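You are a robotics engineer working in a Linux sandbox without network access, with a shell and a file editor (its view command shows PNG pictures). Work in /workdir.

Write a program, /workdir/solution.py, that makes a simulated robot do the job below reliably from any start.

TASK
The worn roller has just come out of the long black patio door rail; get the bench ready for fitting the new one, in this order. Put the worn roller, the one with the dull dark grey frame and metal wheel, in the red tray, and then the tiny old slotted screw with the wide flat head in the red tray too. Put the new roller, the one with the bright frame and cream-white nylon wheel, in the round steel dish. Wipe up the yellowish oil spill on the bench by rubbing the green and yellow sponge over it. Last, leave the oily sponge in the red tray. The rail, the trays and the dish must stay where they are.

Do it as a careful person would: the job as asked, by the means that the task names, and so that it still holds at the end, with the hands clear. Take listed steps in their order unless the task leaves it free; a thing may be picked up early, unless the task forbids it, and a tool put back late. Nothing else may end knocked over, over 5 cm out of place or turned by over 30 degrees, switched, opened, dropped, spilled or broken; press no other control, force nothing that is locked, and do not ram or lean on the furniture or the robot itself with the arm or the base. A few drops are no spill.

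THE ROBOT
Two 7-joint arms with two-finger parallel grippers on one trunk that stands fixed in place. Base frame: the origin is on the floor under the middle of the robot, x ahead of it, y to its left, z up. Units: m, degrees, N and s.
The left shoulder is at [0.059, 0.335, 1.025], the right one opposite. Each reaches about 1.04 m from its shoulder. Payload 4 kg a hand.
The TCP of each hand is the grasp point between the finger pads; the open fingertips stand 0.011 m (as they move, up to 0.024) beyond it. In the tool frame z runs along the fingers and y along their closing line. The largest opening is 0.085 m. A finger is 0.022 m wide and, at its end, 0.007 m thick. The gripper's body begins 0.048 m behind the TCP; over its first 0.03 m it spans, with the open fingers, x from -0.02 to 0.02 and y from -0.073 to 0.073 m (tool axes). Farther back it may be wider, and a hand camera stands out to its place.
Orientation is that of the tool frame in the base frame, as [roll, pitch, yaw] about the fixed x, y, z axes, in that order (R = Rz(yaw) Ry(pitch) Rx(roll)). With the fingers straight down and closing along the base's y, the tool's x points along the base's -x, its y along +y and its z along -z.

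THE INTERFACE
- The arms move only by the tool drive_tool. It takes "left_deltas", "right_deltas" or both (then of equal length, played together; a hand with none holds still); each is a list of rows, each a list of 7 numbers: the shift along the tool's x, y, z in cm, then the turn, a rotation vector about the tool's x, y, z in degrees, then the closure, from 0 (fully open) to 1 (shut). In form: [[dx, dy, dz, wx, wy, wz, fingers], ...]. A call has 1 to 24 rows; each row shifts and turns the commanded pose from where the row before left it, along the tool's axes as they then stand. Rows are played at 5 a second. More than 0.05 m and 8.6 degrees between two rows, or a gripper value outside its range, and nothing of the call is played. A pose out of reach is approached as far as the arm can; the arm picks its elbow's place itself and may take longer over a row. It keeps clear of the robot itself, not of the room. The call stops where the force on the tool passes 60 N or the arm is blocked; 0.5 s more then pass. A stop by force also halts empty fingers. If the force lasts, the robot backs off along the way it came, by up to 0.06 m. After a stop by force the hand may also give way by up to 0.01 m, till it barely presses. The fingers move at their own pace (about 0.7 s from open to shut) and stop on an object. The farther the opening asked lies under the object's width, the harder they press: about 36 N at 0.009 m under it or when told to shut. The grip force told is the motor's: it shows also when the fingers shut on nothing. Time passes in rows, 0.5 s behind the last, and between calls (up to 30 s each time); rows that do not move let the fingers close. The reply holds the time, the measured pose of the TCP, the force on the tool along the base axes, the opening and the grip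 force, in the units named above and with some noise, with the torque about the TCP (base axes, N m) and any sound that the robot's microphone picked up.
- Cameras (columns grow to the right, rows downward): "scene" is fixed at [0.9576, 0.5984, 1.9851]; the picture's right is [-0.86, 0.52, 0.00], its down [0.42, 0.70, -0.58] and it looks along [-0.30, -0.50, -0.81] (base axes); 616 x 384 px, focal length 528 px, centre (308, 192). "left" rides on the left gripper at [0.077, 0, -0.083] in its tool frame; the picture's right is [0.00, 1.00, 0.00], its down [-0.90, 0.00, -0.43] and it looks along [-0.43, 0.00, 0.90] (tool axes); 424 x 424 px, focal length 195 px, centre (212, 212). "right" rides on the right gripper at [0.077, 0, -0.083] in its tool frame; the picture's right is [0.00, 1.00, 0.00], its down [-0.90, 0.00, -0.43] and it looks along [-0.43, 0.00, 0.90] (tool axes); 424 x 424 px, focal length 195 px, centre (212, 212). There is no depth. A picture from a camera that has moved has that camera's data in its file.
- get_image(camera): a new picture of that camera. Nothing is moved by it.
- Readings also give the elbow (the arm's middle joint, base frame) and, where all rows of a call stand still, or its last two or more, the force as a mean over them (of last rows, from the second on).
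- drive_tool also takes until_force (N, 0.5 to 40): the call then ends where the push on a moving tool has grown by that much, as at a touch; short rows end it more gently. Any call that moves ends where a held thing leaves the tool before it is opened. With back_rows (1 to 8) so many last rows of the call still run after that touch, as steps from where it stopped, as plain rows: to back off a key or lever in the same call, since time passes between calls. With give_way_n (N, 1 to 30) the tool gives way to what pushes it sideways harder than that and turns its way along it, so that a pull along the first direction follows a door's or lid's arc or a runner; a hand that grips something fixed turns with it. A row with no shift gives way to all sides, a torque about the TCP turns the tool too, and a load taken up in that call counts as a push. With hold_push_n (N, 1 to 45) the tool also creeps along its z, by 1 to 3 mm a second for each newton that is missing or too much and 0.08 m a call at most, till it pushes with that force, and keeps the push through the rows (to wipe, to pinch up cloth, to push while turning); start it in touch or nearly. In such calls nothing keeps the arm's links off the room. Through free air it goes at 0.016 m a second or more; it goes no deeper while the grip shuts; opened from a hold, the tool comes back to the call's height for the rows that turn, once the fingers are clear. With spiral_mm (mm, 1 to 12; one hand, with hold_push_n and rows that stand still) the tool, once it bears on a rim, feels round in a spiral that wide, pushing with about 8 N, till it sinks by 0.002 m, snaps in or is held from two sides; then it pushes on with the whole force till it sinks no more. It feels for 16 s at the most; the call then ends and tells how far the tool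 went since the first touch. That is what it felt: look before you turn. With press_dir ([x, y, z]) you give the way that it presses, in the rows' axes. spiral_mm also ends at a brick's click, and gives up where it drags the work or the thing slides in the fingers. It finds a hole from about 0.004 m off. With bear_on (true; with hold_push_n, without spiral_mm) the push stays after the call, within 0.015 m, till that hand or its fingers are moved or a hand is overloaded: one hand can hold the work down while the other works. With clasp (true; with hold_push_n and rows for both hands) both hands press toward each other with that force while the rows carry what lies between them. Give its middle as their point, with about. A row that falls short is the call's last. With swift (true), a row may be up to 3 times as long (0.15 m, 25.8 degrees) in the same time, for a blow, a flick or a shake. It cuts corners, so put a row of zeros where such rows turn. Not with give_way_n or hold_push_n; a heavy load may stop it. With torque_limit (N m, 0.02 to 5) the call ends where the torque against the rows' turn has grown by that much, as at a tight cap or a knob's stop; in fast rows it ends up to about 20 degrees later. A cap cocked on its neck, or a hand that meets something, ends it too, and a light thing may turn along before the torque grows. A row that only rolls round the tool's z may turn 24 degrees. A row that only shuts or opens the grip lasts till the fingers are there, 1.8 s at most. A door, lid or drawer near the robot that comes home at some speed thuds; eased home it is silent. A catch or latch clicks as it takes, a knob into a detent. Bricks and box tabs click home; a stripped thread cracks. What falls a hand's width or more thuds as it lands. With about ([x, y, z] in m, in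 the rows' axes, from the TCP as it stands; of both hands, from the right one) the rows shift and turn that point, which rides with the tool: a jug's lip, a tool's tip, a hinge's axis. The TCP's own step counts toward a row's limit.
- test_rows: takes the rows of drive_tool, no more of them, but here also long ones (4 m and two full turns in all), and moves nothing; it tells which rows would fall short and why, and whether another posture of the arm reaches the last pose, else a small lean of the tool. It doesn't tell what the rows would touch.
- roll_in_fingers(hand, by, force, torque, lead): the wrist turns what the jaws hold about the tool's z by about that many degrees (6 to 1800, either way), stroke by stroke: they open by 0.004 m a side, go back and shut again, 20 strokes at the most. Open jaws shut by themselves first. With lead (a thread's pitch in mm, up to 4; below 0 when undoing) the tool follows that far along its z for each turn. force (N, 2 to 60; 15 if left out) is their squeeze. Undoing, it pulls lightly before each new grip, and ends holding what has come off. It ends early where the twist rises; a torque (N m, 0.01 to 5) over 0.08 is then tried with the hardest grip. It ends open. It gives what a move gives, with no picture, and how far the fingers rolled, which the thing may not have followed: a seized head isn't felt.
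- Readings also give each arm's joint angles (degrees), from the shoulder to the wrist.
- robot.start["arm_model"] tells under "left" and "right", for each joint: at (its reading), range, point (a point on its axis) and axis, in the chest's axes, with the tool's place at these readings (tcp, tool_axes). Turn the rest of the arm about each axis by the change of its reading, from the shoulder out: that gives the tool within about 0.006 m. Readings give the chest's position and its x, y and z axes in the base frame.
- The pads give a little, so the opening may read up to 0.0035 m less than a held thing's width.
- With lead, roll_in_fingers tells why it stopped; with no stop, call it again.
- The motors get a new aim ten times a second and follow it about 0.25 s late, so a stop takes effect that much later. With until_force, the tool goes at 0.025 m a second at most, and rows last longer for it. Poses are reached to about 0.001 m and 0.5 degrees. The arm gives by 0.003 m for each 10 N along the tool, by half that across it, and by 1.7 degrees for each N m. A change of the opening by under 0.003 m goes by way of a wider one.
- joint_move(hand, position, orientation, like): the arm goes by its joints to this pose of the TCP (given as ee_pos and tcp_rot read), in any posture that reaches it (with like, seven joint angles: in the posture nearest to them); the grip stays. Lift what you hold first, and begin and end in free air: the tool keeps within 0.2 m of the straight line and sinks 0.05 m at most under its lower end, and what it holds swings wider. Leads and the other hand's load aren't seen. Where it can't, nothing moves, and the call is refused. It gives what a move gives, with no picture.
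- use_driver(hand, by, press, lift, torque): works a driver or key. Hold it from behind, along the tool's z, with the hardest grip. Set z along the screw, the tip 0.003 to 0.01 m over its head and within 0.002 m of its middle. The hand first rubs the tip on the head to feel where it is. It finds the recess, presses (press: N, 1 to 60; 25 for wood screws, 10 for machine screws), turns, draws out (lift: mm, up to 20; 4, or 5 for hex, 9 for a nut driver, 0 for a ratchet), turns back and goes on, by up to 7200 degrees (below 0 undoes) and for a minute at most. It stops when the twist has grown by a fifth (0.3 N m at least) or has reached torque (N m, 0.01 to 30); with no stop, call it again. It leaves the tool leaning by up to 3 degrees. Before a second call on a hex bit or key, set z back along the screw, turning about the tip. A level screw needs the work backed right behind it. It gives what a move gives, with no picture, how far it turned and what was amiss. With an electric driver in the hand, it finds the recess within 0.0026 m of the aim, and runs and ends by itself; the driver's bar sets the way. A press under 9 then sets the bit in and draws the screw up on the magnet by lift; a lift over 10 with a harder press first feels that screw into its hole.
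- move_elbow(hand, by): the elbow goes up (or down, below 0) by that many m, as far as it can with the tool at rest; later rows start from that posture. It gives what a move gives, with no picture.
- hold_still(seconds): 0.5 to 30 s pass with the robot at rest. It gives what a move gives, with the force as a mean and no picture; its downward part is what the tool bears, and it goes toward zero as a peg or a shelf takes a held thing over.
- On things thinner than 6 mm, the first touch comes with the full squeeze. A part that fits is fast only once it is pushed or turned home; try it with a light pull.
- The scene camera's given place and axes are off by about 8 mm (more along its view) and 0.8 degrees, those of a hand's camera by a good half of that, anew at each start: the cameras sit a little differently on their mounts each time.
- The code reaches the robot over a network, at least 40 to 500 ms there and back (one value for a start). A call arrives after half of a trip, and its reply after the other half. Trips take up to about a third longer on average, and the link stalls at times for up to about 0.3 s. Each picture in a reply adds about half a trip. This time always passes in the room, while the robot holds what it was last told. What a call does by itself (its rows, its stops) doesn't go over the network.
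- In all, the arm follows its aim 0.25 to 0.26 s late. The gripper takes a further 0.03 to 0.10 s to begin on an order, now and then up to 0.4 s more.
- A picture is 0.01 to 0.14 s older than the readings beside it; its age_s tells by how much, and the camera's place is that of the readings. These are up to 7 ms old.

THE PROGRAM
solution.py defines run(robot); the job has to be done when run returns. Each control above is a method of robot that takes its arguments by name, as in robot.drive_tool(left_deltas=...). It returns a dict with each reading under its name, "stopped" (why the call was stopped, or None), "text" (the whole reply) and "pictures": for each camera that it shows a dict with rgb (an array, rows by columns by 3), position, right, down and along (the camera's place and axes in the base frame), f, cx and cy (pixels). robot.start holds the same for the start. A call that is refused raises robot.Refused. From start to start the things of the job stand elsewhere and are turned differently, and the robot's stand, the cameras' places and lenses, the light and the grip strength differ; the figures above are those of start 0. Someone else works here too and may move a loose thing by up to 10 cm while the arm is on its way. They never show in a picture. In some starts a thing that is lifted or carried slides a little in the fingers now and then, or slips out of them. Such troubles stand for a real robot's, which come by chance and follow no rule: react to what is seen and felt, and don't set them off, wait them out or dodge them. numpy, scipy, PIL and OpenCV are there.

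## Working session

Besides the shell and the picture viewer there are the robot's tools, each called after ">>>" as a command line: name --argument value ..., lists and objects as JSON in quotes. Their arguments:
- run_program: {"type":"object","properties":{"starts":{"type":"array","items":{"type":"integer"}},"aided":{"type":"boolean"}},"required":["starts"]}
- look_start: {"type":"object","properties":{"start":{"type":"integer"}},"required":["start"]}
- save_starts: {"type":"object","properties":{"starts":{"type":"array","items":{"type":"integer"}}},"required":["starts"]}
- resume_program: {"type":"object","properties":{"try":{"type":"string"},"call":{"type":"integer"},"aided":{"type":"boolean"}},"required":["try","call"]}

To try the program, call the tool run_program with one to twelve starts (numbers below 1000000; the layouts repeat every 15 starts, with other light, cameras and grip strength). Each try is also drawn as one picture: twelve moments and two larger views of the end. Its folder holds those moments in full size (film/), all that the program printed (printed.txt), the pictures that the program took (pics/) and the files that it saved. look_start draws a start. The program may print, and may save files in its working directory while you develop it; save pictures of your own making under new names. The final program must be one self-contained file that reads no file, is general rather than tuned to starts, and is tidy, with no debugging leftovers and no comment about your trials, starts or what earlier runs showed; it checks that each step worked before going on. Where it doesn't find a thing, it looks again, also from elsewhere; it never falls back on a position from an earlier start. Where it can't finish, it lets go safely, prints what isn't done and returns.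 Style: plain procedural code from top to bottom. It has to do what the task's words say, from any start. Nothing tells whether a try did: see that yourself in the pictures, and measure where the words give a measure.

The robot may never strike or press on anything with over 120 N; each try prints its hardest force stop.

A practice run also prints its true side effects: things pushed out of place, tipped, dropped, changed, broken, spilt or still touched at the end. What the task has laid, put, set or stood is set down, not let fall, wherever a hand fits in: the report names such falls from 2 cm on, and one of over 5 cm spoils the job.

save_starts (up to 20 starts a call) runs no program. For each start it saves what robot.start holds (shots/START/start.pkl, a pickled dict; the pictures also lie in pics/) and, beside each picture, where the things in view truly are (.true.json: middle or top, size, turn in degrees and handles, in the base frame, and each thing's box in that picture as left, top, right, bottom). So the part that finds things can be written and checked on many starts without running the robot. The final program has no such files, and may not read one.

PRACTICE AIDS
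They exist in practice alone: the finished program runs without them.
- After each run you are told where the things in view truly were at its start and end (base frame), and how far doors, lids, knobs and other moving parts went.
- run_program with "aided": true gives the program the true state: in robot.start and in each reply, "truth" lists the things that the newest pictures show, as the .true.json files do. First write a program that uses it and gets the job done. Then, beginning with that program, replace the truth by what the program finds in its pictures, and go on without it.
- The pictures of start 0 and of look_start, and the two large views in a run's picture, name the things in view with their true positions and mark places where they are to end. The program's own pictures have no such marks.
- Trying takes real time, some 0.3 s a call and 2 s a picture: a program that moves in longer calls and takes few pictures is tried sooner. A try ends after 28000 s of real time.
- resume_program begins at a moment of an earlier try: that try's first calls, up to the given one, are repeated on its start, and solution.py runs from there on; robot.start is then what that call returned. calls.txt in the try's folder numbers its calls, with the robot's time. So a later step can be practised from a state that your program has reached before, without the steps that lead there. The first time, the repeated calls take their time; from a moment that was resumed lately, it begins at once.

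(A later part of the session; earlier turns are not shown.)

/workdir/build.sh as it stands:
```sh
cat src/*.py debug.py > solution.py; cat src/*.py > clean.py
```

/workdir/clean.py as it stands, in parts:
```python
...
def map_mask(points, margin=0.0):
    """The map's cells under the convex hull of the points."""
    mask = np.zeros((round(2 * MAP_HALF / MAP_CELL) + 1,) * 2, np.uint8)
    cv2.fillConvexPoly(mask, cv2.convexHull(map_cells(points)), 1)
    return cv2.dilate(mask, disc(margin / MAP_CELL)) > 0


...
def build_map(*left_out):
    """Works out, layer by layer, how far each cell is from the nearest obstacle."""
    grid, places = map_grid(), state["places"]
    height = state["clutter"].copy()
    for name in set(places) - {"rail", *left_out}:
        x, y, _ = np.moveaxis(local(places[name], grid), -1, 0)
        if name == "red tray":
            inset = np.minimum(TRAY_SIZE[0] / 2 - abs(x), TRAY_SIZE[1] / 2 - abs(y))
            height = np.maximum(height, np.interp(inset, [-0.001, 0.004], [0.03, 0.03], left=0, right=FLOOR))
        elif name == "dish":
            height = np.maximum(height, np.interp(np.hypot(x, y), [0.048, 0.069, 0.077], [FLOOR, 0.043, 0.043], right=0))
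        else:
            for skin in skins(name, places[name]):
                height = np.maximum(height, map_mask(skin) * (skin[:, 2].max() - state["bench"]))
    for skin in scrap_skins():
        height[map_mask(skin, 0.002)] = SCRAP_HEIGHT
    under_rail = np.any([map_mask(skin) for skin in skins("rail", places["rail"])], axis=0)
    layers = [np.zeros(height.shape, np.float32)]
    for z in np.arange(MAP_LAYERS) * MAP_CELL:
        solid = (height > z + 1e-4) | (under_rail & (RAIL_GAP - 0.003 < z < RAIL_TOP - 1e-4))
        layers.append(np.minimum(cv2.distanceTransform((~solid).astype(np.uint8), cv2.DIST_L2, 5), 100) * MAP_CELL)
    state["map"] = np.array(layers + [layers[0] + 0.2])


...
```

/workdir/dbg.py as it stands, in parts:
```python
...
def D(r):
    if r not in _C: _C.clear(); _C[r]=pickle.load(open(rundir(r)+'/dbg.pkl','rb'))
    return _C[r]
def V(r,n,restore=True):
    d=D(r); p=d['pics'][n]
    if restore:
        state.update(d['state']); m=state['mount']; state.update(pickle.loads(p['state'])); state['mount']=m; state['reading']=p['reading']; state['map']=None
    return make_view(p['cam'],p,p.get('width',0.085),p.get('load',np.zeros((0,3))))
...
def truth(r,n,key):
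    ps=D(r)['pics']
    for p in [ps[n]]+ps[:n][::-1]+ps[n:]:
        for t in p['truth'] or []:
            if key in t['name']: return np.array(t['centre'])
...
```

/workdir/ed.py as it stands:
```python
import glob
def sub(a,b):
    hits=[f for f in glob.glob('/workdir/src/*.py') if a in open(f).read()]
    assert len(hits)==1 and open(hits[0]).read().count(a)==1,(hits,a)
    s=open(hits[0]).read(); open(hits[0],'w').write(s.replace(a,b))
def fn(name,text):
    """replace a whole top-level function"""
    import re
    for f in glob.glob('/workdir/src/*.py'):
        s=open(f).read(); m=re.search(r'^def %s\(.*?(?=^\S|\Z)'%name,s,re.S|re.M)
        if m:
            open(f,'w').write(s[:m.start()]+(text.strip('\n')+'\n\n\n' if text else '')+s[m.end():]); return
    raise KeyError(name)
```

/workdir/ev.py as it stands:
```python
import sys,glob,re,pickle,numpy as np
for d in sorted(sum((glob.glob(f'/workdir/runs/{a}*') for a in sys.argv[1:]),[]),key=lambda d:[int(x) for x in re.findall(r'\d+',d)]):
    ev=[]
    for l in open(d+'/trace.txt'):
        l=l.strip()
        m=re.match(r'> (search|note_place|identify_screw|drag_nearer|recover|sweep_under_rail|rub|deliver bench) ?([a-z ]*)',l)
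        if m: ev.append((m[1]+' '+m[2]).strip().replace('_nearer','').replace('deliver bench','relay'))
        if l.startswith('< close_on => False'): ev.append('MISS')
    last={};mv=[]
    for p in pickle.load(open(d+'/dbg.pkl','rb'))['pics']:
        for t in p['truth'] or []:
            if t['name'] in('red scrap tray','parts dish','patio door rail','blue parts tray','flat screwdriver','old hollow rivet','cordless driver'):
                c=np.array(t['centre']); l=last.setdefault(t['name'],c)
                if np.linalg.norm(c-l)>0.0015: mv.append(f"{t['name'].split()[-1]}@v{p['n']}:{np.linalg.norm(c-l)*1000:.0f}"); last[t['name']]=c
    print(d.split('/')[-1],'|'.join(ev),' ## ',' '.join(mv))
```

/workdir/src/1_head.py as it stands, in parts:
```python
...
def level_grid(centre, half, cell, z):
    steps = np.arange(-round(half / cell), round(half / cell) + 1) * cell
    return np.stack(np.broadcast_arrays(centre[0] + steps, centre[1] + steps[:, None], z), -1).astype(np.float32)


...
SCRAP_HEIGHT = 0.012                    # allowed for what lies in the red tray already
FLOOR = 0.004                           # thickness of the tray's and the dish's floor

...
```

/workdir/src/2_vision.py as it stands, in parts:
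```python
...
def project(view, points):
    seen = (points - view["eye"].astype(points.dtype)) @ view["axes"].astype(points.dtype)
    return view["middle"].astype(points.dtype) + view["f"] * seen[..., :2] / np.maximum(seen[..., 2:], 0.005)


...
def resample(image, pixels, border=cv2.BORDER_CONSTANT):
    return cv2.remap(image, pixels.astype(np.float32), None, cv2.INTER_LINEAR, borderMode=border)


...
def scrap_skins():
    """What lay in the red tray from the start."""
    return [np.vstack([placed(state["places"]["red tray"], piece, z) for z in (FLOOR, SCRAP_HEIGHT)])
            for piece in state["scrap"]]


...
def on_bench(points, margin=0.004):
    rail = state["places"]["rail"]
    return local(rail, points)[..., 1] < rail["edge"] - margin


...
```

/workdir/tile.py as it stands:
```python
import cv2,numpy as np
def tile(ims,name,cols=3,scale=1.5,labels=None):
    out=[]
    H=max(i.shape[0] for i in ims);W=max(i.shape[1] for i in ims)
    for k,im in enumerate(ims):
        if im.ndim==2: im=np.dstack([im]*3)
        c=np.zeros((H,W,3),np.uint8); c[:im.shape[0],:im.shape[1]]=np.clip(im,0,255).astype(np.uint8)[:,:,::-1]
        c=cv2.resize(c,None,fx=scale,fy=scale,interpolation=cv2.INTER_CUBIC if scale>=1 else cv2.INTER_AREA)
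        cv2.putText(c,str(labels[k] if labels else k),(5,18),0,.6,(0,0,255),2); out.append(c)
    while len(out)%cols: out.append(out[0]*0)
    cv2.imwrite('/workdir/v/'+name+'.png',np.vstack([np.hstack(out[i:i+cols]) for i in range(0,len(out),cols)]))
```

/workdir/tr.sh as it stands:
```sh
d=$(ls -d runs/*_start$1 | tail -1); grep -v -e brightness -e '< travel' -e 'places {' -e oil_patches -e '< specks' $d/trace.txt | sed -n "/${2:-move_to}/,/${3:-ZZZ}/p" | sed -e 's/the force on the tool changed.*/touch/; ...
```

View /workdir/v/o1.png

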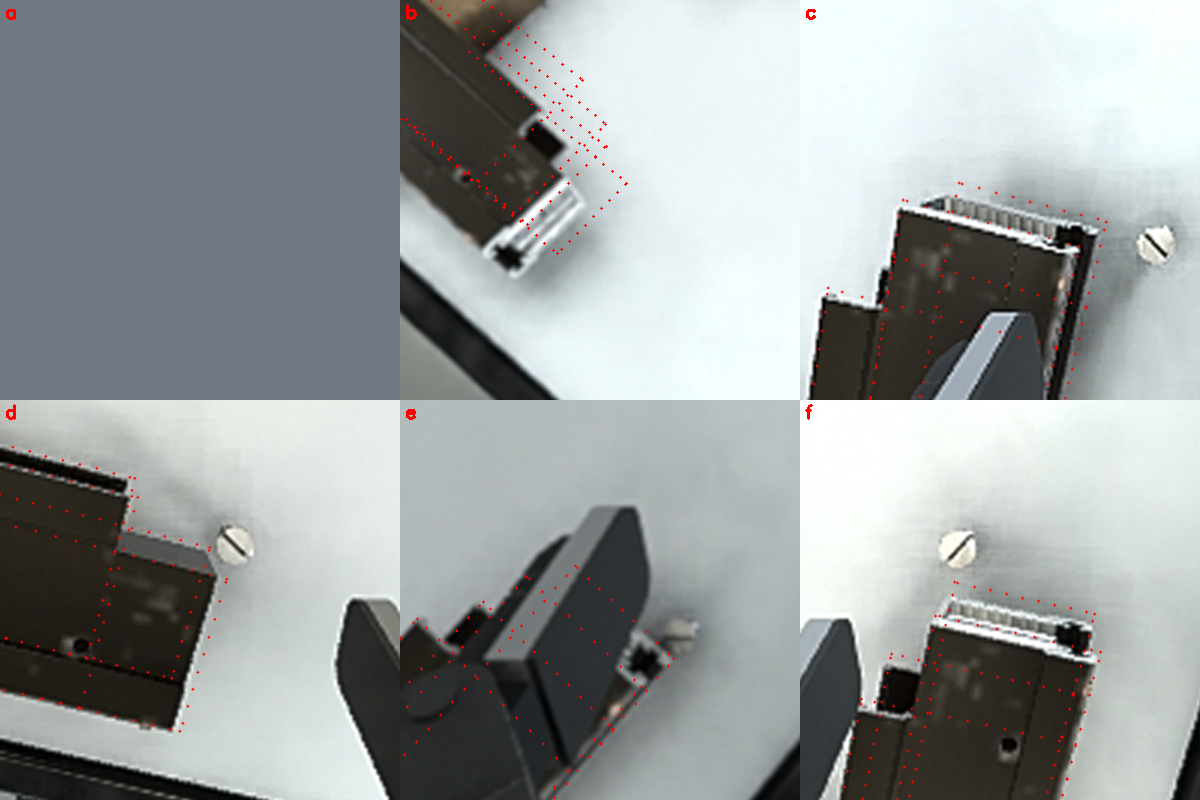

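```bash
cd /workdir; sh tr.sh 126 | grep -B24 -A22 'close_on => False' | grep -v -e 'spot dish' -e 'spot red' -e 'spot worn' -e 'spot new'
```

```text
 #166 left 14 t 391.5 [0.4153, 0.0561, 0.9997] F [0.7, -0.3, 0.8] w 0.0851 g 0.0 
 #167 pic v52 left
 < spot screw [v52] [0.4171 0.0582 0.8597] 0.015 => {at=[0.4174 0.0573 0.8597] score=0.3399 yaw=54.19} 
 < plan_grip screw red tray => {hand=left pose=[ 0.4174 0.0573 0.8867 284.9149 0. ] opening=0.04 way=[-0. -0. 1.] cost=1.559 goal=red tray} 
 #168 left 3 t 394.5 [0.4189, 0.0591, 0.9381] F [0.9, -0.5, 0.7] w 0.0851 g 0.0 
 #169 pic v53 left
 < spot screw [v53] [0.4174 0.0573 0.8597] 0.015 => {at=[0.4208 0.0542 0.8597] score=0.2863 yaw=60.77} 
 < plan_grip screw red tray => {hand=left pose=[ 0.4208 0.0542 0.8867 284.9149 0. ] opening=0.04 way=[-0. -0. 1.] cost=1.55 goal=red tray} 
 > close_on screw {hand=left pose=[ 0.4208 0.0542 0.8867 284.9149 0. ] opening=0.04 way=[-0. -0. 1.] cost=1.55 goal=red tray}
 #170 left 3 t 397.7 [0.4189, 0.0589, 0.9384] F [0.0, -0.4, -0.1] w 0.0403 g 0.1 
 #171 left 1 t 398.6 [0.42, 0.0546, 0.936] F [0.0, -0.2, 0.0] w 0.0403 g 0.0 
 #172 left 6 uf=5 t 400.5 [0.4221, 0.0544, 0.9071] F [-0.1, -0.3, 0.2] w 0.0403 g 0.2 
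 #173 left 1 uf=6 t 401.3 [0.4204, 0.053, 0.9068] F [0.0, -0.1, -0.1] w 0.0403 g 0.1 
 #174 left 1 uf=6 t 402.2 [0.4204, 0.0548, 0.9064] F [-0.6, 0.4, -0.5] w 0.0403 g 0.0 
 #175 left 5 uf=4 t 403.9 [0.4208, 0.0555, 0.8877] F [0.7, -0.4, -0.7] w 0.0403 g 0.1 
 #176 left 5 uf=3 t 405.1 [0.4217, 0.0556, 0.8874] F [0.4, -0.3, 0.9] w 0.0403 g 0.0  row 2 : touch
 #177 left 1 t 406.0 [0.4211, 0.0547, 0.8896] F [-0.2, -0.7, -0.4] w 0.0403 g 0.1 
 #178 left 6 t 408.7 [0.4213, 0.0542, 0.8947] F [-1.0, -0.2, 9.1] w 0.0001 g 30.2 
 #179 left 3 t 410.8 [0.4213, 0.0542, 0.8949] F [0.5, -0.2, -0.1] w 0.0402 g 0.1 
 #180 left 3 t 412.1 [0.421, 0.056, 0.9324] F [-0.6, 0.5, -0.1] w 0.0402 g 0.0 
 < close_on => False (24.1s)
 < plan_grip screw red tray => {hand=left pose=[ 0.4208 0.0542 0.8867 284.9149 0. ] opening=0.04 way=[-0. -0. 1.] cost=1.555 goal=red tray} 
 #181 left 3 t 414.9 [0.42, 0.0522, 1.0026] F [1.0, -0.2, -0.4] w 0.0851 g 0.0 
 #182 pic v54 left
 < spot screw [v54] [0.4208 0.0542 0.8597] 0.015 => {at=[0.4303 0.0524 0.8597] score=0.3397 yaw=13.36} 
 < plan_grip screw red tray => {hand=left pose=[ 0.4303 0.0524 0.8867 299.9149 0. ] opening=0.04 way=[-0. -0. 1.] cost=1.315 goal=red tray} 
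 #183 left 5 t 418.4 [0.4294, 0.053, 0.9337] F [0.0, -0.1, 0.1] w 0.0851 g 0.0 
 #184 pic v55 left
 < spot screw [v55] [0.4303 0.0524 0.8597] 0.015 => {at=[0.4304 0.0538 0.8597] score=0.3623 yaw=8.447} 
 < spot screw [v54,v55] [0.4304 0.0538 0.8597] 0.008 => {at=[0.4302 0.0538 0.8597] score=0.309 yaw=1.45} 
 < plan_grip screw red tray => {hand=left pose=[ 0.4302 0.0538 0.8867 299.9149 0. ] opening=0.04 way=[-0. -0. 1.] cost=0.9599 goal=red tray} 
 > close_on screw {hand=left pose=[ 0.4302 0.0538 0.8867 299.9149 0. ] opening=0.04 way=[-0. -0. 1.] cost=0.9599 goal=red tray}
 #185 left 3 t 422.2 [0.4295, 0.053, 0.9338] F [-0.3, 0.0, -0.6] w 0.0401 g 0.1 
 #186 left 1 t 423.1 [0.431, 0.0541, 0.9368] F [-0.8, -0.2, -0.1] w 0.0401 g 0.0 
 #187 left 7 uf=5 t 425.2 [0.4313, 0.0544, 0.9076] F [0.0, -0.4, -0.9] w 0.0401 g 0.0 
```

```bash
cd /workdir; cat > crop.py <<'E'
from dbg import *
r=sys.argv[1]; key=sys.argv[2]; half=float(sys.argv[3]); ims=[]; ns=[int(x) for x in sys.argv[4:]]
for n in ns:
    v=V(r,n); t=truth(r,n,key); print(n,t)
    ims.append(resample(v['picture']['rgb'],project(v,level_grid(t,half,half/120,t[2]))))
tile(ims,'o1',min(6,len(ns)),1,ns)
E
python crop.py 126 slotted 0.035 50 51 52 53 54 55
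```

```text
50 [0.417 0.057 0.864]
51 [0.417 0.057 0.864]
52 [0.417 0.057 0.864]
53 [0.417 0.057 0.864]
54 [0.428 0.055 0.864]
55 [0.428 0.055 0.864]
```

View /workdir/v/o1.png

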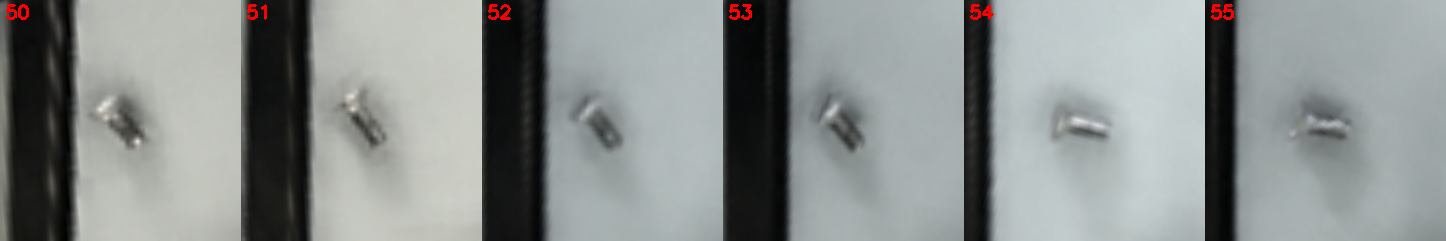

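```bash
cd /workdir; python - <<'E'
from ed import *
sub('''    for skin in scrap_skins():
        height[map_mask(skin, 0.002)] = SCRAP_HEIGHT
''','''    for skin in scrap_skins():
        height[map_mask(skin, 0.002)] = SCRAP_HEIGHT
    height = np.maximum(height, LIP * ~on_bench(grid, 0.0))
''')
sub('''FLOOR = 0.004 ''','''LIP = 0.006                             # height of the bench's front edge
FLOOR = 0.004 ''')
E
sh build.sh
```

```text
(no output)
```

>>> run_program --starts '[121,127,128,129,130,131,132,133,134]' --aided true

```text
start 121: the program ran to its end; ended at 302 s after 136 calls; force stops 0; side effects: none; picture: runs/027_start121/film.png
truly, at the start (base frame, m): worn door roller middle [0.308, 0.495, 0.918], turned -25.0 degrees; red scrap tray middle [0.396, 0.707, 0.875], turned -45.0 degrees; old slotted screw middle [0.32, 0.665, 0.868], turned -155.0 degrees; new nylon roller middle [0.768, 0.678, 0.867], turned -18.0 degrees; parts dish middle [0.532, 0.271, 0.882], turned -179.0 degrees; sponge middle [0.53, 0.629, 0.876]; worn wheel at the rail's vice end middle [0.285, 0.496, 0.918], turned to 0.0 degrees (shut 0.0, open 360.0); deck board offcut middle [0.215, 0.617, 0.872], turned -45.0 degrees; driver chuck middle [0.659, 0.124, 0.885], turned to -0.0 degrees (shut 0.0, open 360.0); old hollow rivet middle [0.46, 0.7, 0.866], turned -45.0 degrees; torque collar middle [0.677, 0.103, 0.885], turned to 80.0 degrees (shut 0.0, open 240.0); direction switch middle [0.69, 0.045, 0.885], slid to 0.014 (shut 0.0, open 0.014); driver trigger middle [0.73, 0.103, 0.885], slid to -0.0 (shut 0.0, open 0.008); cordless driver middle [0.755, 0.091, 0.885], turned 131.0 degrees; blue parts tray middle [0.622, 0.7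, 0.868], turned 45.0 degrees
truly, at the end (base frame, m): worn door roller middle [0.414, 0.681, 0.871], turned 16.0 degrees; red scrap tray middle [0.396, 0.707, 0.875], turned -45.0 degrees; new nylon roller middle [0.54, 0.27, 0.871], turned -31.0 degrees; parts dish middle [0.532, 0.271, 0.882], turned -179.0 degrees; sponge middle [0.38, 0.722, 0.88]; deck board offcut middle [0.215, 0.617, 0.872], turned -45.0 degrees; worn wheel at the rail's vice end middle [0.397, 0.666, 0.871], turned to 4.8 degrees (shut 0.0, open 360.0); nylon roller wheel middle [0.517, 0.273, 0.871], turned to 3.3 degrees (shut 0.0, open 360.0)
truly, parts that move: worn wheel at the rail's vice end turns from 0 (shut) to 360 (open) degrees: 0 at the start, 0 to 4.8 on the way, 4.8 at the end; driver chuck turns from 0 (shut) to 360 (open) degrees: -0 at the start, -0 to -0 on the way, -0 at the end; torque collar turns from 0 (shut) to 240 (open) degrees: 80 at the start, 80 to 80 on the way, 80 at the end; direction switch slides from 0 (shut) to 14 (open) mm: 14 at the start, 14 to 14 on the way, 14 at the end; driver trigger slides from 0 (shut) to 8 (open) mm: -0 at the start, -0 to -0 on the way, -0 at the end; orange front battery latch turns from 0 (shut) to 7 (open) degrees: -0 at the start, -0 to -0 on the way, -0 at the end; pliers handle turns from 0 (shut) to 26 (open) degrees: 11 at the start, 11 to 11 on the way, 11 at the end; nylon roller wheel turns from 0 (shut) to 360 (open) degrees: -0 at the start, -0 to 3.3 on the way, 3.3 at the end
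The job is done.

start 127: the program ran to its end; ended at 386 s after 175 calls; force stops 0; side effects: none; picture: runs/027_start127/film.png
truly, at the start (base frame, m): worn door roller middle [0.518, 0.083, 0.918], turned -70.0 degrees; red scrap tray middle [0.73, 0.17, 0.875], turned -90.0 degrees; new nylon roller middle [0.82, -0.082, 0.867], turned 26.0 degrees; parts dish middle [0.572, -0.268, 0.882], turned -66.0 degrees; sponge middle [0.909, 0.195, 0.876]; worn wheel at the rail's vice end middle [0.502, 0.099, 0.918], turned to 0.0 degrees (shut 0.0, open 360.0); deck board offcut middle [0.538, 0.234, 0.872], turned -90.0 degrees; patio door rail middle [0.529, 0.47, 0.898], turned -90.0 degrees; driver chuck middle [0.503, -0.429, 0.885], turned to -0.0 degrees (shut 0.0, open 360.0); torque collar middle [0.501, -0.456, 0.885], turned to 80.0 degrees (shut 0.0, open 240.0)
truly, at the end (base frame, m): worn door roller middle [0.716, 0.146, 0.871], turned 0.0 degrees; red scrap tray middle [0.73, 0.17, 0.875], turned -90.0 degrees; old slotted screw middle [0.762, 0.152, 0.872], turned -59.0 degrees; new nylon roller middle [0.578, -0.261, 0.871], turned -1.0 degrees; parts dish middle [0.572, -0.268, 0.882], turned -66.0 degrees; sponge middle [0.729, 0.195, 0.88]; direction switch middle [0.469, -0.506, 0.885], slid to 0.014 (shut 0.0, open 0.014); patio door rail middle [0.529, 0.47, 0.898], turned -90.0 degrees; torque collar middle [0.501, -0.456, 0.885], turned to 80.0 degrees (shut 0.0, open 240.0); driver chuck middle [0.503, -0.429, 0.885], turned to -0.0 degrees (shut 0.0, open 360.0); cordless driver middle [0.549, -0.52, 0.885], turned 86.0 degrees; driver trigger middle [0.539, -0.494, 0.885], slid to -0.0 (shut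 0.0, open 0.008); nylon roller wheel middle [0.557, -0.27, 0.871], turned to 2.0 degrees (shut 0.0, open 360.0); orange front battery latch middle [0.643, -0.498, 0.885], turned to -0.0 degrees (shut 0.0, open 7.0); orange-latched battery middle [0.633, -0.526, 0.885], turned 86.0 degrees; deck board offcut middle [0.538, 0.234, 0.872], turned -90.0 degrees
truly, parts that move: worn wheel at the rail's vice end turns from 0 (shut) to 360 (open) degrees: 0 at the start, 0 to 2 on the way, 2 at the end; driver chuck turns from 0 (shut) to 360 (open) degrees: -0 at the start, -0 to -0 on the way, -0 at the end; torque collar turns from 0 (shut) to 240 (open) degrees: 80 at the start, 80 to 80 on the way, 80 at the end; direction switch slides from 0 (shut) to 14 (open) mm: 14 at the start, 14 to 14 on the way, 14 at the end; driver trigger slides from 0 (shut) to 8 (open) mm: -0 at the start, -0 to -0 on the way, -0 at the end; orange front battery latch turns from 0 (shut) to 7 (open) degrees: -0 at the start, -0 to -0 on the way, -0 at the end; nylon roller wheel turns from 0 (shut) to 360 (open) degrees: -0 at the start, -0 to 2 on the way, 2 at the end; pliers handle turns from 0 (shut) to 26 (open) degrees: 11 at the start, 11 to 11 on the way, 11 at the end
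The job is done.

start 128: the program ran to its end; ended at 301 s after 141 calls; force stops 0; side effects: none; picture: runs/027_start128/film.png
truly, at the start (base frame, m): worn door roller middle [0.518, 0.183, 0.918], turned -70.0 degrees; red scrap tray middle [0.73, 0.27, 0.875], turned -90.0 degrees; old slotted screw middle [0.492, -0.033, 0.868], turned -114.0 degrees; new nylon roller middle [0.803, -0.297, 0.867], turned 128.0 degrees; parts dish middle [0.552, -0.183, 0.882], turned 133.0 degrees; sponge middle [0.77, 0.12, 0.876]; worn wheel at the rail's vice end middle [0.502, 0.199, 0.918], turned to 0.0 degrees (shut 0.0, open 360.0); driver chuck middle [0.503, -0.329, 0.885], turned to -0.0 degrees (shut 0.0, open 360.0); torque collar middle [0.501, -0.356, 0.885], turned to 80.0 degrees (shut 0.0, open 240.0); deck board offcut middle [0.538, 0.334, 0.872], turned -90.0 degrees; direction switch middle [0.469, -0.406, 0.885], slid to 0.014 (shut 0.0, open 0.014); driver trigger middle [0.539, -0.394, 0.885], slid to -0.0 (shut 0.0, open 0.008); cordless driver middle [0.549, -0.42, 0.885], turned 86.0 degrees
truly, at the end (base frame, m): new nylon roller middle [0.548, -0.19, 0.871], turned -165.0 degrees; parts dish middle [0.552, -0.183, 0.882], turned 133.0 degrees; direction switch middle [0.469, -0.406, 0.885], slid to 0.014 (shut 0.0, open 0.014); cordless driver middle [0.549, -0.42, 0.885], turned 86.0 degrees; torque collar middle [0.501, -0.356, 0.885], turned to 80.0 degrees (shut 0.0, open 240.0); patio door rail middle [0.529, 0.57, 0.898], turned -90.0 degrees; driver trigger middle [0.539, -0.394, 0.885], slid to -0.0 (shut 0.0, open 0.008); driver chuck middle [0.503, -0.329, 0.885], turned to -0.0 degrees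 (shut 0.0, open 360.0); deck board offcut middle [0.538, 0.334, 0.872], turned -90.0 degrees; orange-latched battery middle [0.633, -0.426, 0.885], turned 86.0 degrees; orange front battery latch middle [0.643, -0.398, 0.885], turned to -0.0 degrees (shut 0.0, open 7.0)
truly, parts that move: worn wheel at the rail's vice end turns from 0 (shut) to 360 (open) degrees: 0 at the start, 0 to 1.4 on the way, 1.4 at the end; driver chuck turns from 0 (shut) to 360 (open) degrees: -0 at the start, -0 to -0 on the way, -0 at the end; torque collar turns from 0 (shut) to 240 (open) degrees: 80 at the start, 80 to 80 on the way, 80 at the end; direction switch slides from 0 (shut) to 14 (open) mm: 14 at the start, 14 to 14 on the way, 14 at the end; driver trigger slides from 0 (shut) to 8 (open) mm: -0 at the start, -0 to -0 on the way, -0 at the end; orange front battery latch turns from 0 (shut) to 7 (open) degrees: -0 at the start, -0 to -0 on the way, -0 at the end; nylon roller wheel turns from 0 (shut) to 360 (open) degrees: -0 at the start, -0.8 to -0 on the way, -0.6 at the end; pliers handle turns from 0 (shut) to 26 (open) degrees: 11 at the start, 11 to 11 on the way, 11 at the end
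The job is done.

start 129: the program ran to its end; ended at 318 s after 146 calls; force stops 0; side effects: none; picture: runs/027_start129/film.png
truly, at the start (base frame, m): worn door roller middle [0.518, 0.133, 0.918], turned -70.0 degrees; red scrap tray middle [0.73, 0.22, 0.875], turned -90.0 degrees; new nylon roller middle [0.745, -0.342, 0.867], turned 75.0 degrees; parts dish middle [0.575, -0.204, 0.882], turned 33.0 degrees; sponge middle [0.881, -0.054, 0.876]; worn wheel at the rail's vice end middle [0.502, 0.149, 0.918], turned to 0.0 degrees (shut 0.0, open 360.0); deck board offcut middle [0.538, 0.284, 0.872], turned -90.0 degrees; driver chuck middle [0.503, -0.379, 0.885], turned to -0.0 degrees (shut 0.0, open 360.0); torque collar middle [0.501, -0.406, 0.885], turned to 80.0 degrees (shut 0.0, open 240.0); direction switch middle [0.469, -0.456, 0.885], slid to 0.014 (shut 0.0, open 0.014)
truly, at the end (base frame, m): worn door roller middle [0.72, 0.198, 0.871], turned 0.0 degrees; red scrap tray middle [0.73, 0.22, 0.875], turned -90.0 degrees; new nylon roller middle [0.582, -0.197, 0.871], turned 0.0 degrees; parts dish middle [0.575, -0.204, 0.882], turned 33.0 degrees; sponge middle [0.732, 0.247, 0.88]; direction switch middle [0.469, -0.456, 0.885], slid to 0.014 (shut 0.0, open 0.014); torque collar middle [0.501, -0.406, 0.885], turned to 80.0 degrees (shut 0.0, open 240.0); patio door rail middle [0.529, 0.52, 0.898], turned -90.0 degrees; driver chuck middle [0.503, -0.379, 0.885], turned to -0.0 degrees (shut 0.0, open 360.0); cordless driver middle [0.549, -0.47, 0.885], turned 86.0 degrees; driver trigger middle [0.539, -0.444, 0.885], slid to -0.0 (shut 0.0, open 0.008); deck board offcut middle [0.538,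 0.284, 0.872], turned -90.0 degrees; orange-latched battery middle [0.633, -0.476, 0.885], turned 86.0 degrees; orange front battery latch middle [0.643, -0.448, 0.885], turned to -0.0 degrees (shut 0.0, open 7.0); orange rear battery latch middle [0.639, -0.505, 0.885], turned to -0.0 degrees (shut 0.0, open 7.0); nylon roller wheel middle [0.561, -0.206, 0.871], turned to 2.2 degrees (shut 0.0, open 360.0)
truly, parts that move: worn wheel at the rail's vice end turns from 0 (shut) to 360 (open) degrees: 0 at the start, 0 to 2.3 on the way, 2.3 at the end; driver chuck turns from 0 (shut) to 360 (open) degrees: -0 at the start, -0 to -0 on the way, -0 at the end; torque collar turns from 0 (shut) to 240 (open) degrees: 80 at the start, 80 to 80 on the way, 80 at the end; direction switch slides from 0 (shut) to 14 (open) mm: 14 at the start, 14 to 14 on the way, 14 at the end; driver trigger slides from 0 (shut) to 8 (open) mm: -0 at the start, -0 to -0 on the way, -0 at the end; orange front battery latch turns from 0 (shut) to 7 (open) degrees: -0 at the start, -0 to -0 on the way, -0 at the end; orange rear battery latch turns from 0 (shut) to 7 (open) degrees: -0 at the start, -0 to -0 on the way, -0 at the end; nylon roller wheel turns from 0 (shut) to 360 (open) degrees: -0 at the start, -0 to 2.2 on the way, 2.2 at the end
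The job is done.

start 130: the program ran to its end; ended at 591 s after 238 calls; force stops 0; side effects: none; picture: runs/027_start130/film.png
truly, at the start (base frame, m): worn door roller middle [0.568, 0.083, 0.918], turned -70.0 degrees; red scrap tray middle [0.78, 0.17, 0.875], turned -90.0 degrees; old slotted screw middle [0.586, -0.149, 0.868], turned -101.0 degrees; new nylon roller middle [0.822, -0.104, 0.867], turned -160.0 degrees; parts dish middle [0.584, -0.263, 0.882], turned -164.0 degrees; sponge middle [0.932, -0.079, 0.876]; worn wheel at the rail's vice end middle [0.552, 0.099, 0.918], turned to 0.0 degrees (shut 0.0, open 360.0); deck board offcut middle [0.588, 0.234, 0.872], turned -90.0 degrees; driver chuck middle [0.553, -0.429, 0.885], turned to -0.0 degrees (shut 0.0, open 360.0); torque collar middle [0.551, -0.456, 0.885], turned to 80.0 degrees (shut 0.0, open 240.0); direction switch middle [0.519, -0.506, 0.885], slid to 0.014 (shut 0.0, open 0.014); driver trigger middle [0.589, -0.494, 0.885], slid to -0.0 (shut 0.0, open 0.008); cordless driver middle [0.599, -0.52, 0.885], turned 86.0 degrees; patio door rail middle [0.579, 0.47, 0.898], turned -90.0 degrees
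truly, at the end (base frame, m): worn door roller middle [0.767, 0.146, 0.871], turned -2.0 degrees; red scrap tray middle [0.781, 0.17, 0.875], turned -90.0 degrees; old slotted screw middle [0.813, 0.151, 0.872], turned -41.0 degrees; new nylon roller middle [0.637, -0.291, 0.871], turned -180.0 degrees; parts dish middle [0.643, -0.286, 0.882], turned -168.0 degrees; sponge middle [0.63, -0.098, 0.876]; direction switch middle [0.519, -0.506, 0.885], slid to 0.014 (shut 0.0, open 0.014); torque collar middle [0.551, -0.456, 0.885], turned to 80.0 degrees (shut 0.0, open 240.0); driver chuck middle [0.553, -0.429, 0.885], turned to -0.0 degrees (shut 0.0, open 360.0); patio door rail middle [0.579, 0.47, 0.898], turned -90.0 degrees; cordless driver middle [0.599, -0.52, 0.885], turned 86.0 degrees; driver trigger middle [0.589, -0.494, 0.885], slid to -0.0 (shut 0.0, open 0.008); deck board offcut middle [0.588, 0.234, 0.872], turned -90.0 degrees
truly, parts that move: worn wheel at the rail's vice end turns from 0 (shut) to 360 (open) degrees: 0 at the start, 0 to 2.8 on the way, 2.8 at the end; driver chuck turns from 0 (shut) to 360 (open) degrees: -0 at the start, -0 to -0 on the way, -0 at the end; torque collar turns from 0 (shut) to 240 (open) degrees: 80 at the start, 80 to 80 on the way, 80 at the end; direction switch slides from 0 (shut) to 14 (open) mm: 14 at the start, 14 to 14 on the way, 14 at the end; driver trigger slides from 0 (shut) to 8 (open) mm: -0 at the start, -0 to -0 on the way, -0 at the end; nylon roller wheel turns from 0 (shut) to 360 (open) degrees: -0 at the start, -0.3 to 2.1 on the way, 2.1 at the end; orange front battery latch turns from 0 (shut) to 7 (open) degrees: -0 at the start, -0 to -0 on the way, -0 at the end; pliers handle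 turns from 0 (shut) to 26 (open) degrees: 11 at the start, 11 to 11 on the way, 11 at the end
Stopped: the sponge did not get to its place. Not done: sponge into the red tray; the last check.

start 131: the program ran to its end; ended at 309 s after 143 calls; force stops 0; side effects: none; picture: runs/027_start131/film.png
truly, at the start (base frame, m): worn door roller middle [0.468, 0.083, 0.918], turned -70.0 degrees; red scrap tray middle [0.68, 0.17, 0.875], turned -90.0 degrees; old slotted screw middle [0.577, -0.126, 0.868], turned -169.0 degrees; new nylon roller middle [0.792, -0.32, 0.867], turned -15.0 degrees; parts dish middle [0.458, -0.217, 0.882], turned -169.0 degrees; sponge middle [0.739, -0.121, 0.876]; worn wheel at the rail's vice end middle [0.452, 0.099, 0.918], turned to 0.0 degrees (shut 0.0, open 360.0); deck board offcut middle [0.488, 0.234, 0.872], turned -90.0 degrees; driver chuck middle [0.453, -0.429, 0.885], turned to -0.0 degrees (shut 0.0, open 360.0); torque collar middle [0.451, -0.456, 0.885], turned to 80.0 degrees (shut 0.0, open 240.0); patio door rail middle [0.479, 0.47, 0.898], turned -90.0 degrees; driver trigger middle [0.489, -0.494, 0.885], slid to -0.0 (shut 0.0, open 0.008); direction switch middle [0.419, -0.506, 0.885], slid to 0.014 (shut 0.0, open 0.014); cordless driver middle [0.499, -0.52, 0.885], turned 86.0 degrees; orange front battery latch middle [0.593, -0.498, 0.885], turned to -0.0 degrees (shut 0.0, open 7.0)
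truly, at the end (base frame, m): worn door roller middle [0.668, 0.147, 0.871], turned 0.0 degrees; red scrap tray middle [0.68, 0.169, 0.875], turned -90.0 degrees; new nylon roller middle [0.461, -0.212, 0.871], turned 14.0 degrees; parts dish middle [0.458, -0.217, 0.882], turned -169.0 degrees; sponge middle [0.68, 0.195, 0.88]; direction switch middle [0.419, -0.506, 0.885], slid to 0.014 (shut 0.0, open 0.014); patio door rail middle [0.479, 0.47, 0.898], turned -90.0 degrees; torque collar middle [0.451, -0.456, 0.885], turned to 80.0 degrees (shut 0.0, open 240.0); driver chuck middle [0.453, -0.429, 0.885], turned to -0.0 degrees (shut 0.0, open 360.0); cordless driver middle [0.499, -0.52, 0.885], turned 86.0 degrees; driver trigger middle [0.489, -0.494, 0.885], slid to -0.0 (shut 0.0, open 0.008); orange front battery latch middle [0.593, -0.498, 0.885], turned to -0.0 degrees (shut 0.0, open 7.0); orange-latched battery middle [0.583, -0.526, 0.885], turned 86.0 degrees; nylon roller wheel middle [0.443, -0.226, 0.871], turned to 2.1 degrees (shut 0.0, open 360.0); deck board offcut middle [0.488, 0.234, 0.872], turned -90.0 degrees
truly, parts that move: worn wheel at the rail's vice end turns from 0 (shut) to 360 (open) degrees: 0 at the start, 0 to 2.6 on the way, 2.6 at the end; driver chuck turns from 0 (shut) to 360 (open) degrees: -0 at the start, -0 to -0 on the way, -0 at the end; torque collar turns from 0 (shut) to 240 (open) degrees: 80 at the start, 80 to 80 on the way, 80 at the end; driver trigger slides from 0 (shut) to 8 (open) mm: -0 at the start, -0 to -0 on the way, -0 at the end; direction switch slides from 0 (shut) to 14 (open) mm: 14 at the start, 14 to 14 on the way, 14 at the end; orange front battery latch turns from 0 (shut) to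 7 (open) degrees: -0 at the start, -0 to -0 on the way, -0 at the end; nylon roller wheel turns from 0 (shut) to 360 (open) degrees: -0 at the start, -0 to 2.1 on the way, 2.1 at the end; pliers handle turns from 0 (shut) to 26 (open) degrees: 11 at the start, 11 to 11 on the way, 11 at the end
The job is done.

start 132: the program ran to its end; ended at 451 s after 183 calls; force stops 0; side effects: none; picture: runs/027_start132/film.png
truly, at the start (base frame, m): worn door roller middle [0.568, 0.133, 0.918], turned -70.0 degrees; red scrap tray middle [0.78, 0.22, 0.875], turned -90.0 degrees; old slotted screw middle [0.704, -0.109, 0.868], turned -78.0 degrees; new nylon roller middle [0.804, -0.078, 0.867], turned 127.0 degrees; parts dish middle [0.612, -0.236, 0.882], turned 175.0 degrees; sponge middle [0.82, 0.07, 0.876]; worn wheel at the rail's vice end middle [0.552, 0.149, 0.918], turned to 0.0 degrees (shut 0.0, open 360.0); deck board offcut middle [0.588, 0.284, 0.872], turned -90.0 degrees; driver chuck middle [0.553, -0.379, 0.885], turned to -0.0 degrees (shut 0.0, open 360.0); torque collar middle [0.551, -0.406, 0.885], turned to 80.0 degrees (shut 0.0, open 240.0); direction switch middle [0.519, -0.456, 0.885], slid to 0.014 (shut 0.0, open 0.014); driver trigger middle [0.589, -0.444, 0.885], slid to -0.0 (shut 0.0, open 0.008); cordless driver middle [0.599, -0.47, 0.885], turned 86.0 degrees; patio door rail middle [0.579, 0.52, 0.898], turned -90.0 degrees
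truly, at the end (base frame, m): worn door roller middle [0.782, 0.18, 0.871], turned -46.0 degrees; red scrap tray middle [0.78, 0.22, 0.875], turned -90.0 degrees; old slotted screw middle [0.816, 0.204, 0.872], turned -46.0 degrees; new nylon roller middle [0.604, -0.232, 0.871], turned 121.0 degrees; parts dish middle [0.612, -0.236, 0.882], turned 175.0 degrees; sponge middle [0.78, 0.247, 0.88]; direction switch middle [0.519, -0.456, 0.885], slid to 0.014 (shut 0.0, open 0.014); torque collar middle [0.551, -0.406, 0.885], turned to 80.0 degrees (shut 0.0, open 240.0); driver chuck middle [0.553, -0.379, 0.885], turned to -0.0 degrees (shut 0.0, open 360.0); patio door rail middle [0.579, 0.52, 0.898], turned -90.0 degrees; cordless driver middle [0.599, -0.47, 0.885], turned 86.0 degrees; driver trigger middle [0.589, -0.444, 0.885], slid to -0.0 (shut 0.0, open 0.008); deck board offcut middle [0.588, 0.284, 0.872], turned -90.0 degrees; orange-latched battery middle [0.683, -0.476, 0.885], turned 86.0 degrees; orange front battery latch middle [0.693, -0.448, 0.885], turned to -0.0 degrees (shut 0.0, open 7.0); nylon roller wheel middle [0.622, -0.245, 0.871], turned to -4.8 degrees (shut 0.0, open 360.0)
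truly, parts that move: worn wheel at the rail's vice end turns from 0 (shut) to 360 (open) degrees: 0 at the start, 0 to 2.7 on the way, 2.7 at the end; driver chuck turns from 0 (shut) to 360 (open) degrees: -0 at the start, -0 to -0 on the way, -0 at the end; torque collar turns from 0 (shut) to 240 (open) degrees: 80 at the start, 80 to 80 on the way, 80 at the end; direction switch slides from 0 (shut) to 14 (open) mm: 14 at the start, 14 to 14 on the way, 14 at the end; driver trigger slides from 0 (shut) to 8 (open) mm: -0 at the start, -0 to -0 on the way, -0 at the end; orange front battery latch turns from 0 (shut) to 7 (open) degrees: -0 at the start, -0 to -0 on the way, -0 at the end; nylon roller wheel turns from 0 (shut) to 360 (open) degrees: -0 at the start, -4.9 to -0 on the way, -4.8 at the end; pliers handle turns from 0 (shut) to 26 (open) degrees: 11 at the start, 11 to 11 on the way, 11 at the end
The job is done.

start 133: the program ran to its end; ended at 1366 s after 722 calls; force stops 0; side effects: sponge was laid on the spill, not wiped over it; picture: runs/027_start133/film.png
truly, at the start (base frame, m): worn door roller middle [0.468, 0.083, 0.918], turned -70.0 degrees; red scrap tray middle [0.68, 0.17, 0.875], turned -90.0 degrees; new nylon roller middle [0.766, -0.104, 0.867], turned 102.0 degrees; parts dish middle [0.482, -0.257, 0.882], turned -159.0 degrees; sponge middle [0.83, 0.163, 0.876]; worn wheel at the rail's vice end middle [0.452, 0.099, 0.918], turned to 0.0 degrees (shut 0.0, open 360.0); deck board offcut middle [0.488, 0.234, 0.872], turned -90.0 degrees; driver chuck middle [0.453, -0.429, 0.885], turned to -0.0 degrees (shut 0.0, open 360.0); torque collar middle [0.451, -0.456, 0.885], turned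 to 80.0 degrees (shut 0.0, open 240.0); driver trigger middle [0.489, -0.494, 0.885], slid to -0.0 (shut 0.0, open 0.008); direction switch middle [0.419, -0.506, 0.885], slid to 0.014 (shut 0.0, open 0.014); cordless driver middle [0.499, -0.52, 0.885], turned 86.0 degrees; nylon roller wheel middle [0.78, -0.123, 0.867], turned to -0.0 degrees (shut 0.0, open 360.0); patio door rail middle [0.479, 0.47, 0.898], turned -90.0 degrees
truly, at the end (base frame, m): worn door roller middle [0.681, 0.127, 0.871], turned -45.0 degrees; red scrap tray middle [0.68, 0.17, 0.875], turned -90.0 degrees; new nylon roller middle [0.766, -0.104, 0.867], turned 102.0 degrees; parts dish middle [0.482, -0.257, 0.882], turned -159.0 degrees; sponge middle [0.83, 0.163, 0.876]; direction switch middle [0.419, -0.506, 0.885], slid to 0.014 (shut 0.0, open 0.014); torque collar middle [0.451, -0.456, 0.885], turned to 80.0 degrees (shut 0.0, open 240.0); patio door rail middle [0.479, 0.47, 0.898], turned -90.0 degrees; driver chuck middle [0.453, -0.429, 0.885], turned to -0.0 degrees (shut 0.0, open 360.0); cordless driver middle [0.499, -0.52, 0.885], turned 86.0 degrees; driver trigger middle [0.489, -0.494, 0.885], slid to -0.0 (shut 0.0, open 0.008); orange front battery latch middle [0.593, -0.498, 0.885], turned to -0.0 degrees (shut 0.0, open 7.0); orange-latched battery middle [0.583, -0.526, 0.885], turned 86.0 degrees; deck board offcut middle [0.488, 0.234, 0.872], turned -90.0 degrees
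truly, parts that move: worn wheel at the rail's vice end turns from 0 (shut) to 360 (open) degrees: 0 at the start, 0 to 2.2 on the way, 2.2 at the end; driver chuck turns from 0 (shut) to 360 (open) degrees: -0 at the start, -0 to -0 on the way, -0 at the end; torque collar turns from 0 (shut) to 240 (open) degrees: 80 at the start, 80 to 80 on the way, 80 at the end; driver trigger slides from 0 (shut) to 8 (open) mm: -0 at the start, -0 to -0 on the way, -0 at the end; direction switch slides from 0 (shut) to 14 (open) mm: 14 at the start, 14 to 14 on the way, 14 at the end; nylon roller wheel turns from 0 (shut) to 360 (open) degrees: -0 at the start, -0 to -0 on the way, -0 at the end; orange front battery latch turns from 0 (shut) to 7 (open) degrees: -0 at the start, -0 to -0 on the way, -0 at the end; pliers handle turns from 0 (shut) to 26 (open) degrees: 11 at the start, 11 to 11 on the way, 11 at the end
Stopped: the screw is nowhere to be seen or cannot be got at. Not done: screw into the red tray; new roller into the dish; wiping up the oil; sponge into the red tray; the last check.

start 134: the program ran to its end; ended at 431 s after 208 calls; force stops 0; side effects: none; picture: runs/027_start134/film.png
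truly, at the start (base frame, m): worn door roller middle [0.568, 0.133, 0.918], turned -70.0 degrees; red scrap tray middle [0.78, 0.22, 0.875], turned -90.0 degrees; old slotted screw middle [0.517, 0.036, 0.868], turned 93.0 degrees; new nylon roller middle [0.993, -0.087, 0.867], turned 128.0 degrees; parts dish middle [0.576, -0.211, 0.882], turned -73.0 degrees; sponge middle [0.82, 0.07, 0.876]; worn wheel at the rail's vice end middle [0.552, 0.149, 0.918], turned to 0.0 degrees (shut 0.0, open 360.0); deck board offcut middle [0.588, 0.284, 0.872], turned -90.0 degrees; driver chuck middle [0.553, -0.379, 0.885], turned to -0.0 degrees (shut 0.0, open 360.0); torque collar middle [0.551, -0.406, 0.885], turned to 80.0 degrees (shut 0.0, open 240.0)
truly, at the end (base frame, m): worn door roller middle [0.773, 0.191, 0.871], turned -15.0 degrees; red scrap tray middle [0.78, 0.22, 0.875], turned -90.0 degrees; old slotted screw middle [0.813, 0.203, 0.872], turned 97.0 degrees; new nylon roller middle [0.572, -0.22, 0.871], turned -151.0 degrees; parts dish middle [0.576, -0.211, 0.882], turned -73.0 degrees; sponge middle [0.78, 0.245, 0.88]; direction switch middle [0.519, -0.456, 0.885], slid to 0.014 (shut 0.0, open 0.014); torque collar middle [0.551, -0.406, 0.885], turned to 80.0 degrees (shut 0.0, open 240.0); patio door rail middle [0.579, 0.52, 0.898], turned -90.0 degrees; driver chuck middle [0.553, -0.379, 0.885], turned to -0.0 degrees (shut 0.0, open 360.0); cordless driver middle [0.599, -0.47, 0.885], turned 86.0 degrees; driver trigger middle [0.589, -0.444, 0.885], slid to -0.0 (shut 0.0, open 0.008); deck board offcut middle [0.588, 0.284, 0.872], turned -90.0 degrees; orange-latched battery middle [0.683, -0.476, 0.885], turned 86.0 degrees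; orange front battery latch middle [0.693, -0.448, 0.885], turned to -0.0 degrees (shut 0.0, open 7.0)
truly, parts that move: worn wheel at the rail's vice end turns from 0 (shut) to 360 (open) degrees: 0 at the start, 0 to 3.8 on the way, 3.8 at the end; driver chuck turns from 0 (shut) to 360 (open) degrees: -0 at the start, -0 to -0 on the way, -0 at the end; torque collar turns from 0 (shut) to 240 (open) degrees: 80 at the start, 80 to 80 on the way, 80 at the end; direction switch slides from 0 (shut) to 14 (open) mm: 14 at the start, 14 to 14 on the way, 14 at the end; driver trigger slides from 0 (shut) to 8 (open) mm: -0 at the start, -0 to -0 on the way, -0 at the end; orange front battery latch turns from 0 (shut) to 7 (open) degrees: -0 at the start, -0 to -0 on the way, -0 at the end; nylon roller wheel turns from 0 (shut) to 360 (open) degrees: -0 at the start, -3.7 to 0.6 on the way, 0.5 at the end; pliers handle turns from 0 (shut) to 26 (open) degrees: 11 at the start, 11 to 11 on the way, 11 at the end
The job is done.
```

```bash
cd /workdir; python ev.py 027 | cut -c1-300; grep -h hold_ runs/027*/trace.txt | grep -v drive | sed 's/.*F \(\[[^]]*\]\).*/\1/' | head -24 | tr '\n' ' '; echo; sh tr.sh 133 | grep -A16 '> sweep left\|> sweep right' | grep -v -e 'spot' -e move_to -e deliver -e set_down| cut -c1-130 | head -52; python - <<'E'
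from dbg import *
print([(p['n'],t['centre']) for p in D(133)['pics'] for t in p['truth'] if 'slotted' in t['name']][::3])
E
```

```text
027_start121 identify_screw|rub  ##  
027_start127 identify_screw|MISS|drag sponge|rub  ##  
027_start128 identify_screw|rub  ##  
027_start129 identify_screw|rub  ##  
027_start130 identify_screw|note_place dish|rub|relay|relay|relay|relay|relay|relay  ##  dish@v18:63
027_start131 identify_screw|rub  ##  
027_start132 identify_screw|drag sponge|rub  ##  
027_start133 identify_screw|identify_screw|sweep_under_rail|relay|relay|relay|relay|relay|search screw|sweep_under_rail|relay|relay|relay|relay|relay|search screw|sweep_under_rail|relay|relay|relay|relay|relay|search screw|sweep_under_rail|relay|relay|relay|relay|relay|search screw|sweep_under_rail 
027_start134 identify_screw|drag new roller|relay|drag sponge|rub  ##  
[-0.1, -0.2, -0.7] [-0.8, -0.2, 0.0] [0.2, 0.0, 0.2] [0.3, -0.3, 0.0] [-0.9, 0.5, -0.2] [-0.3, 0.1, -1.2] [-0.1, -0.2, -1.0] [0.6, 0.1, 0.8] [-0.2, 0.6, -0.3] [-0.3, 0.0, 0.0] [0.5, -0.7, -0.9] [-0.4, 0.0, -0.1] [0.4, 0.6, -1.4] [0.0, -0.6, 0.3] [-0.2, -0.3, 0.2] [-0.1, 0.8, 1.1] [0.1, 0.7, -0.8] [0.1, 0.2, -0.2] [-0.2, 1.1, -0.2] [-0.9, -0.8, 0.0] [-0.1, 0.5, -0.6] [-0.3, 0.0, 1.0] [0.0, 0.0, -0.6] [-0.2, 0.7, -1.0] 
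[(98, [0.478, 0.104, 0.868])]
```

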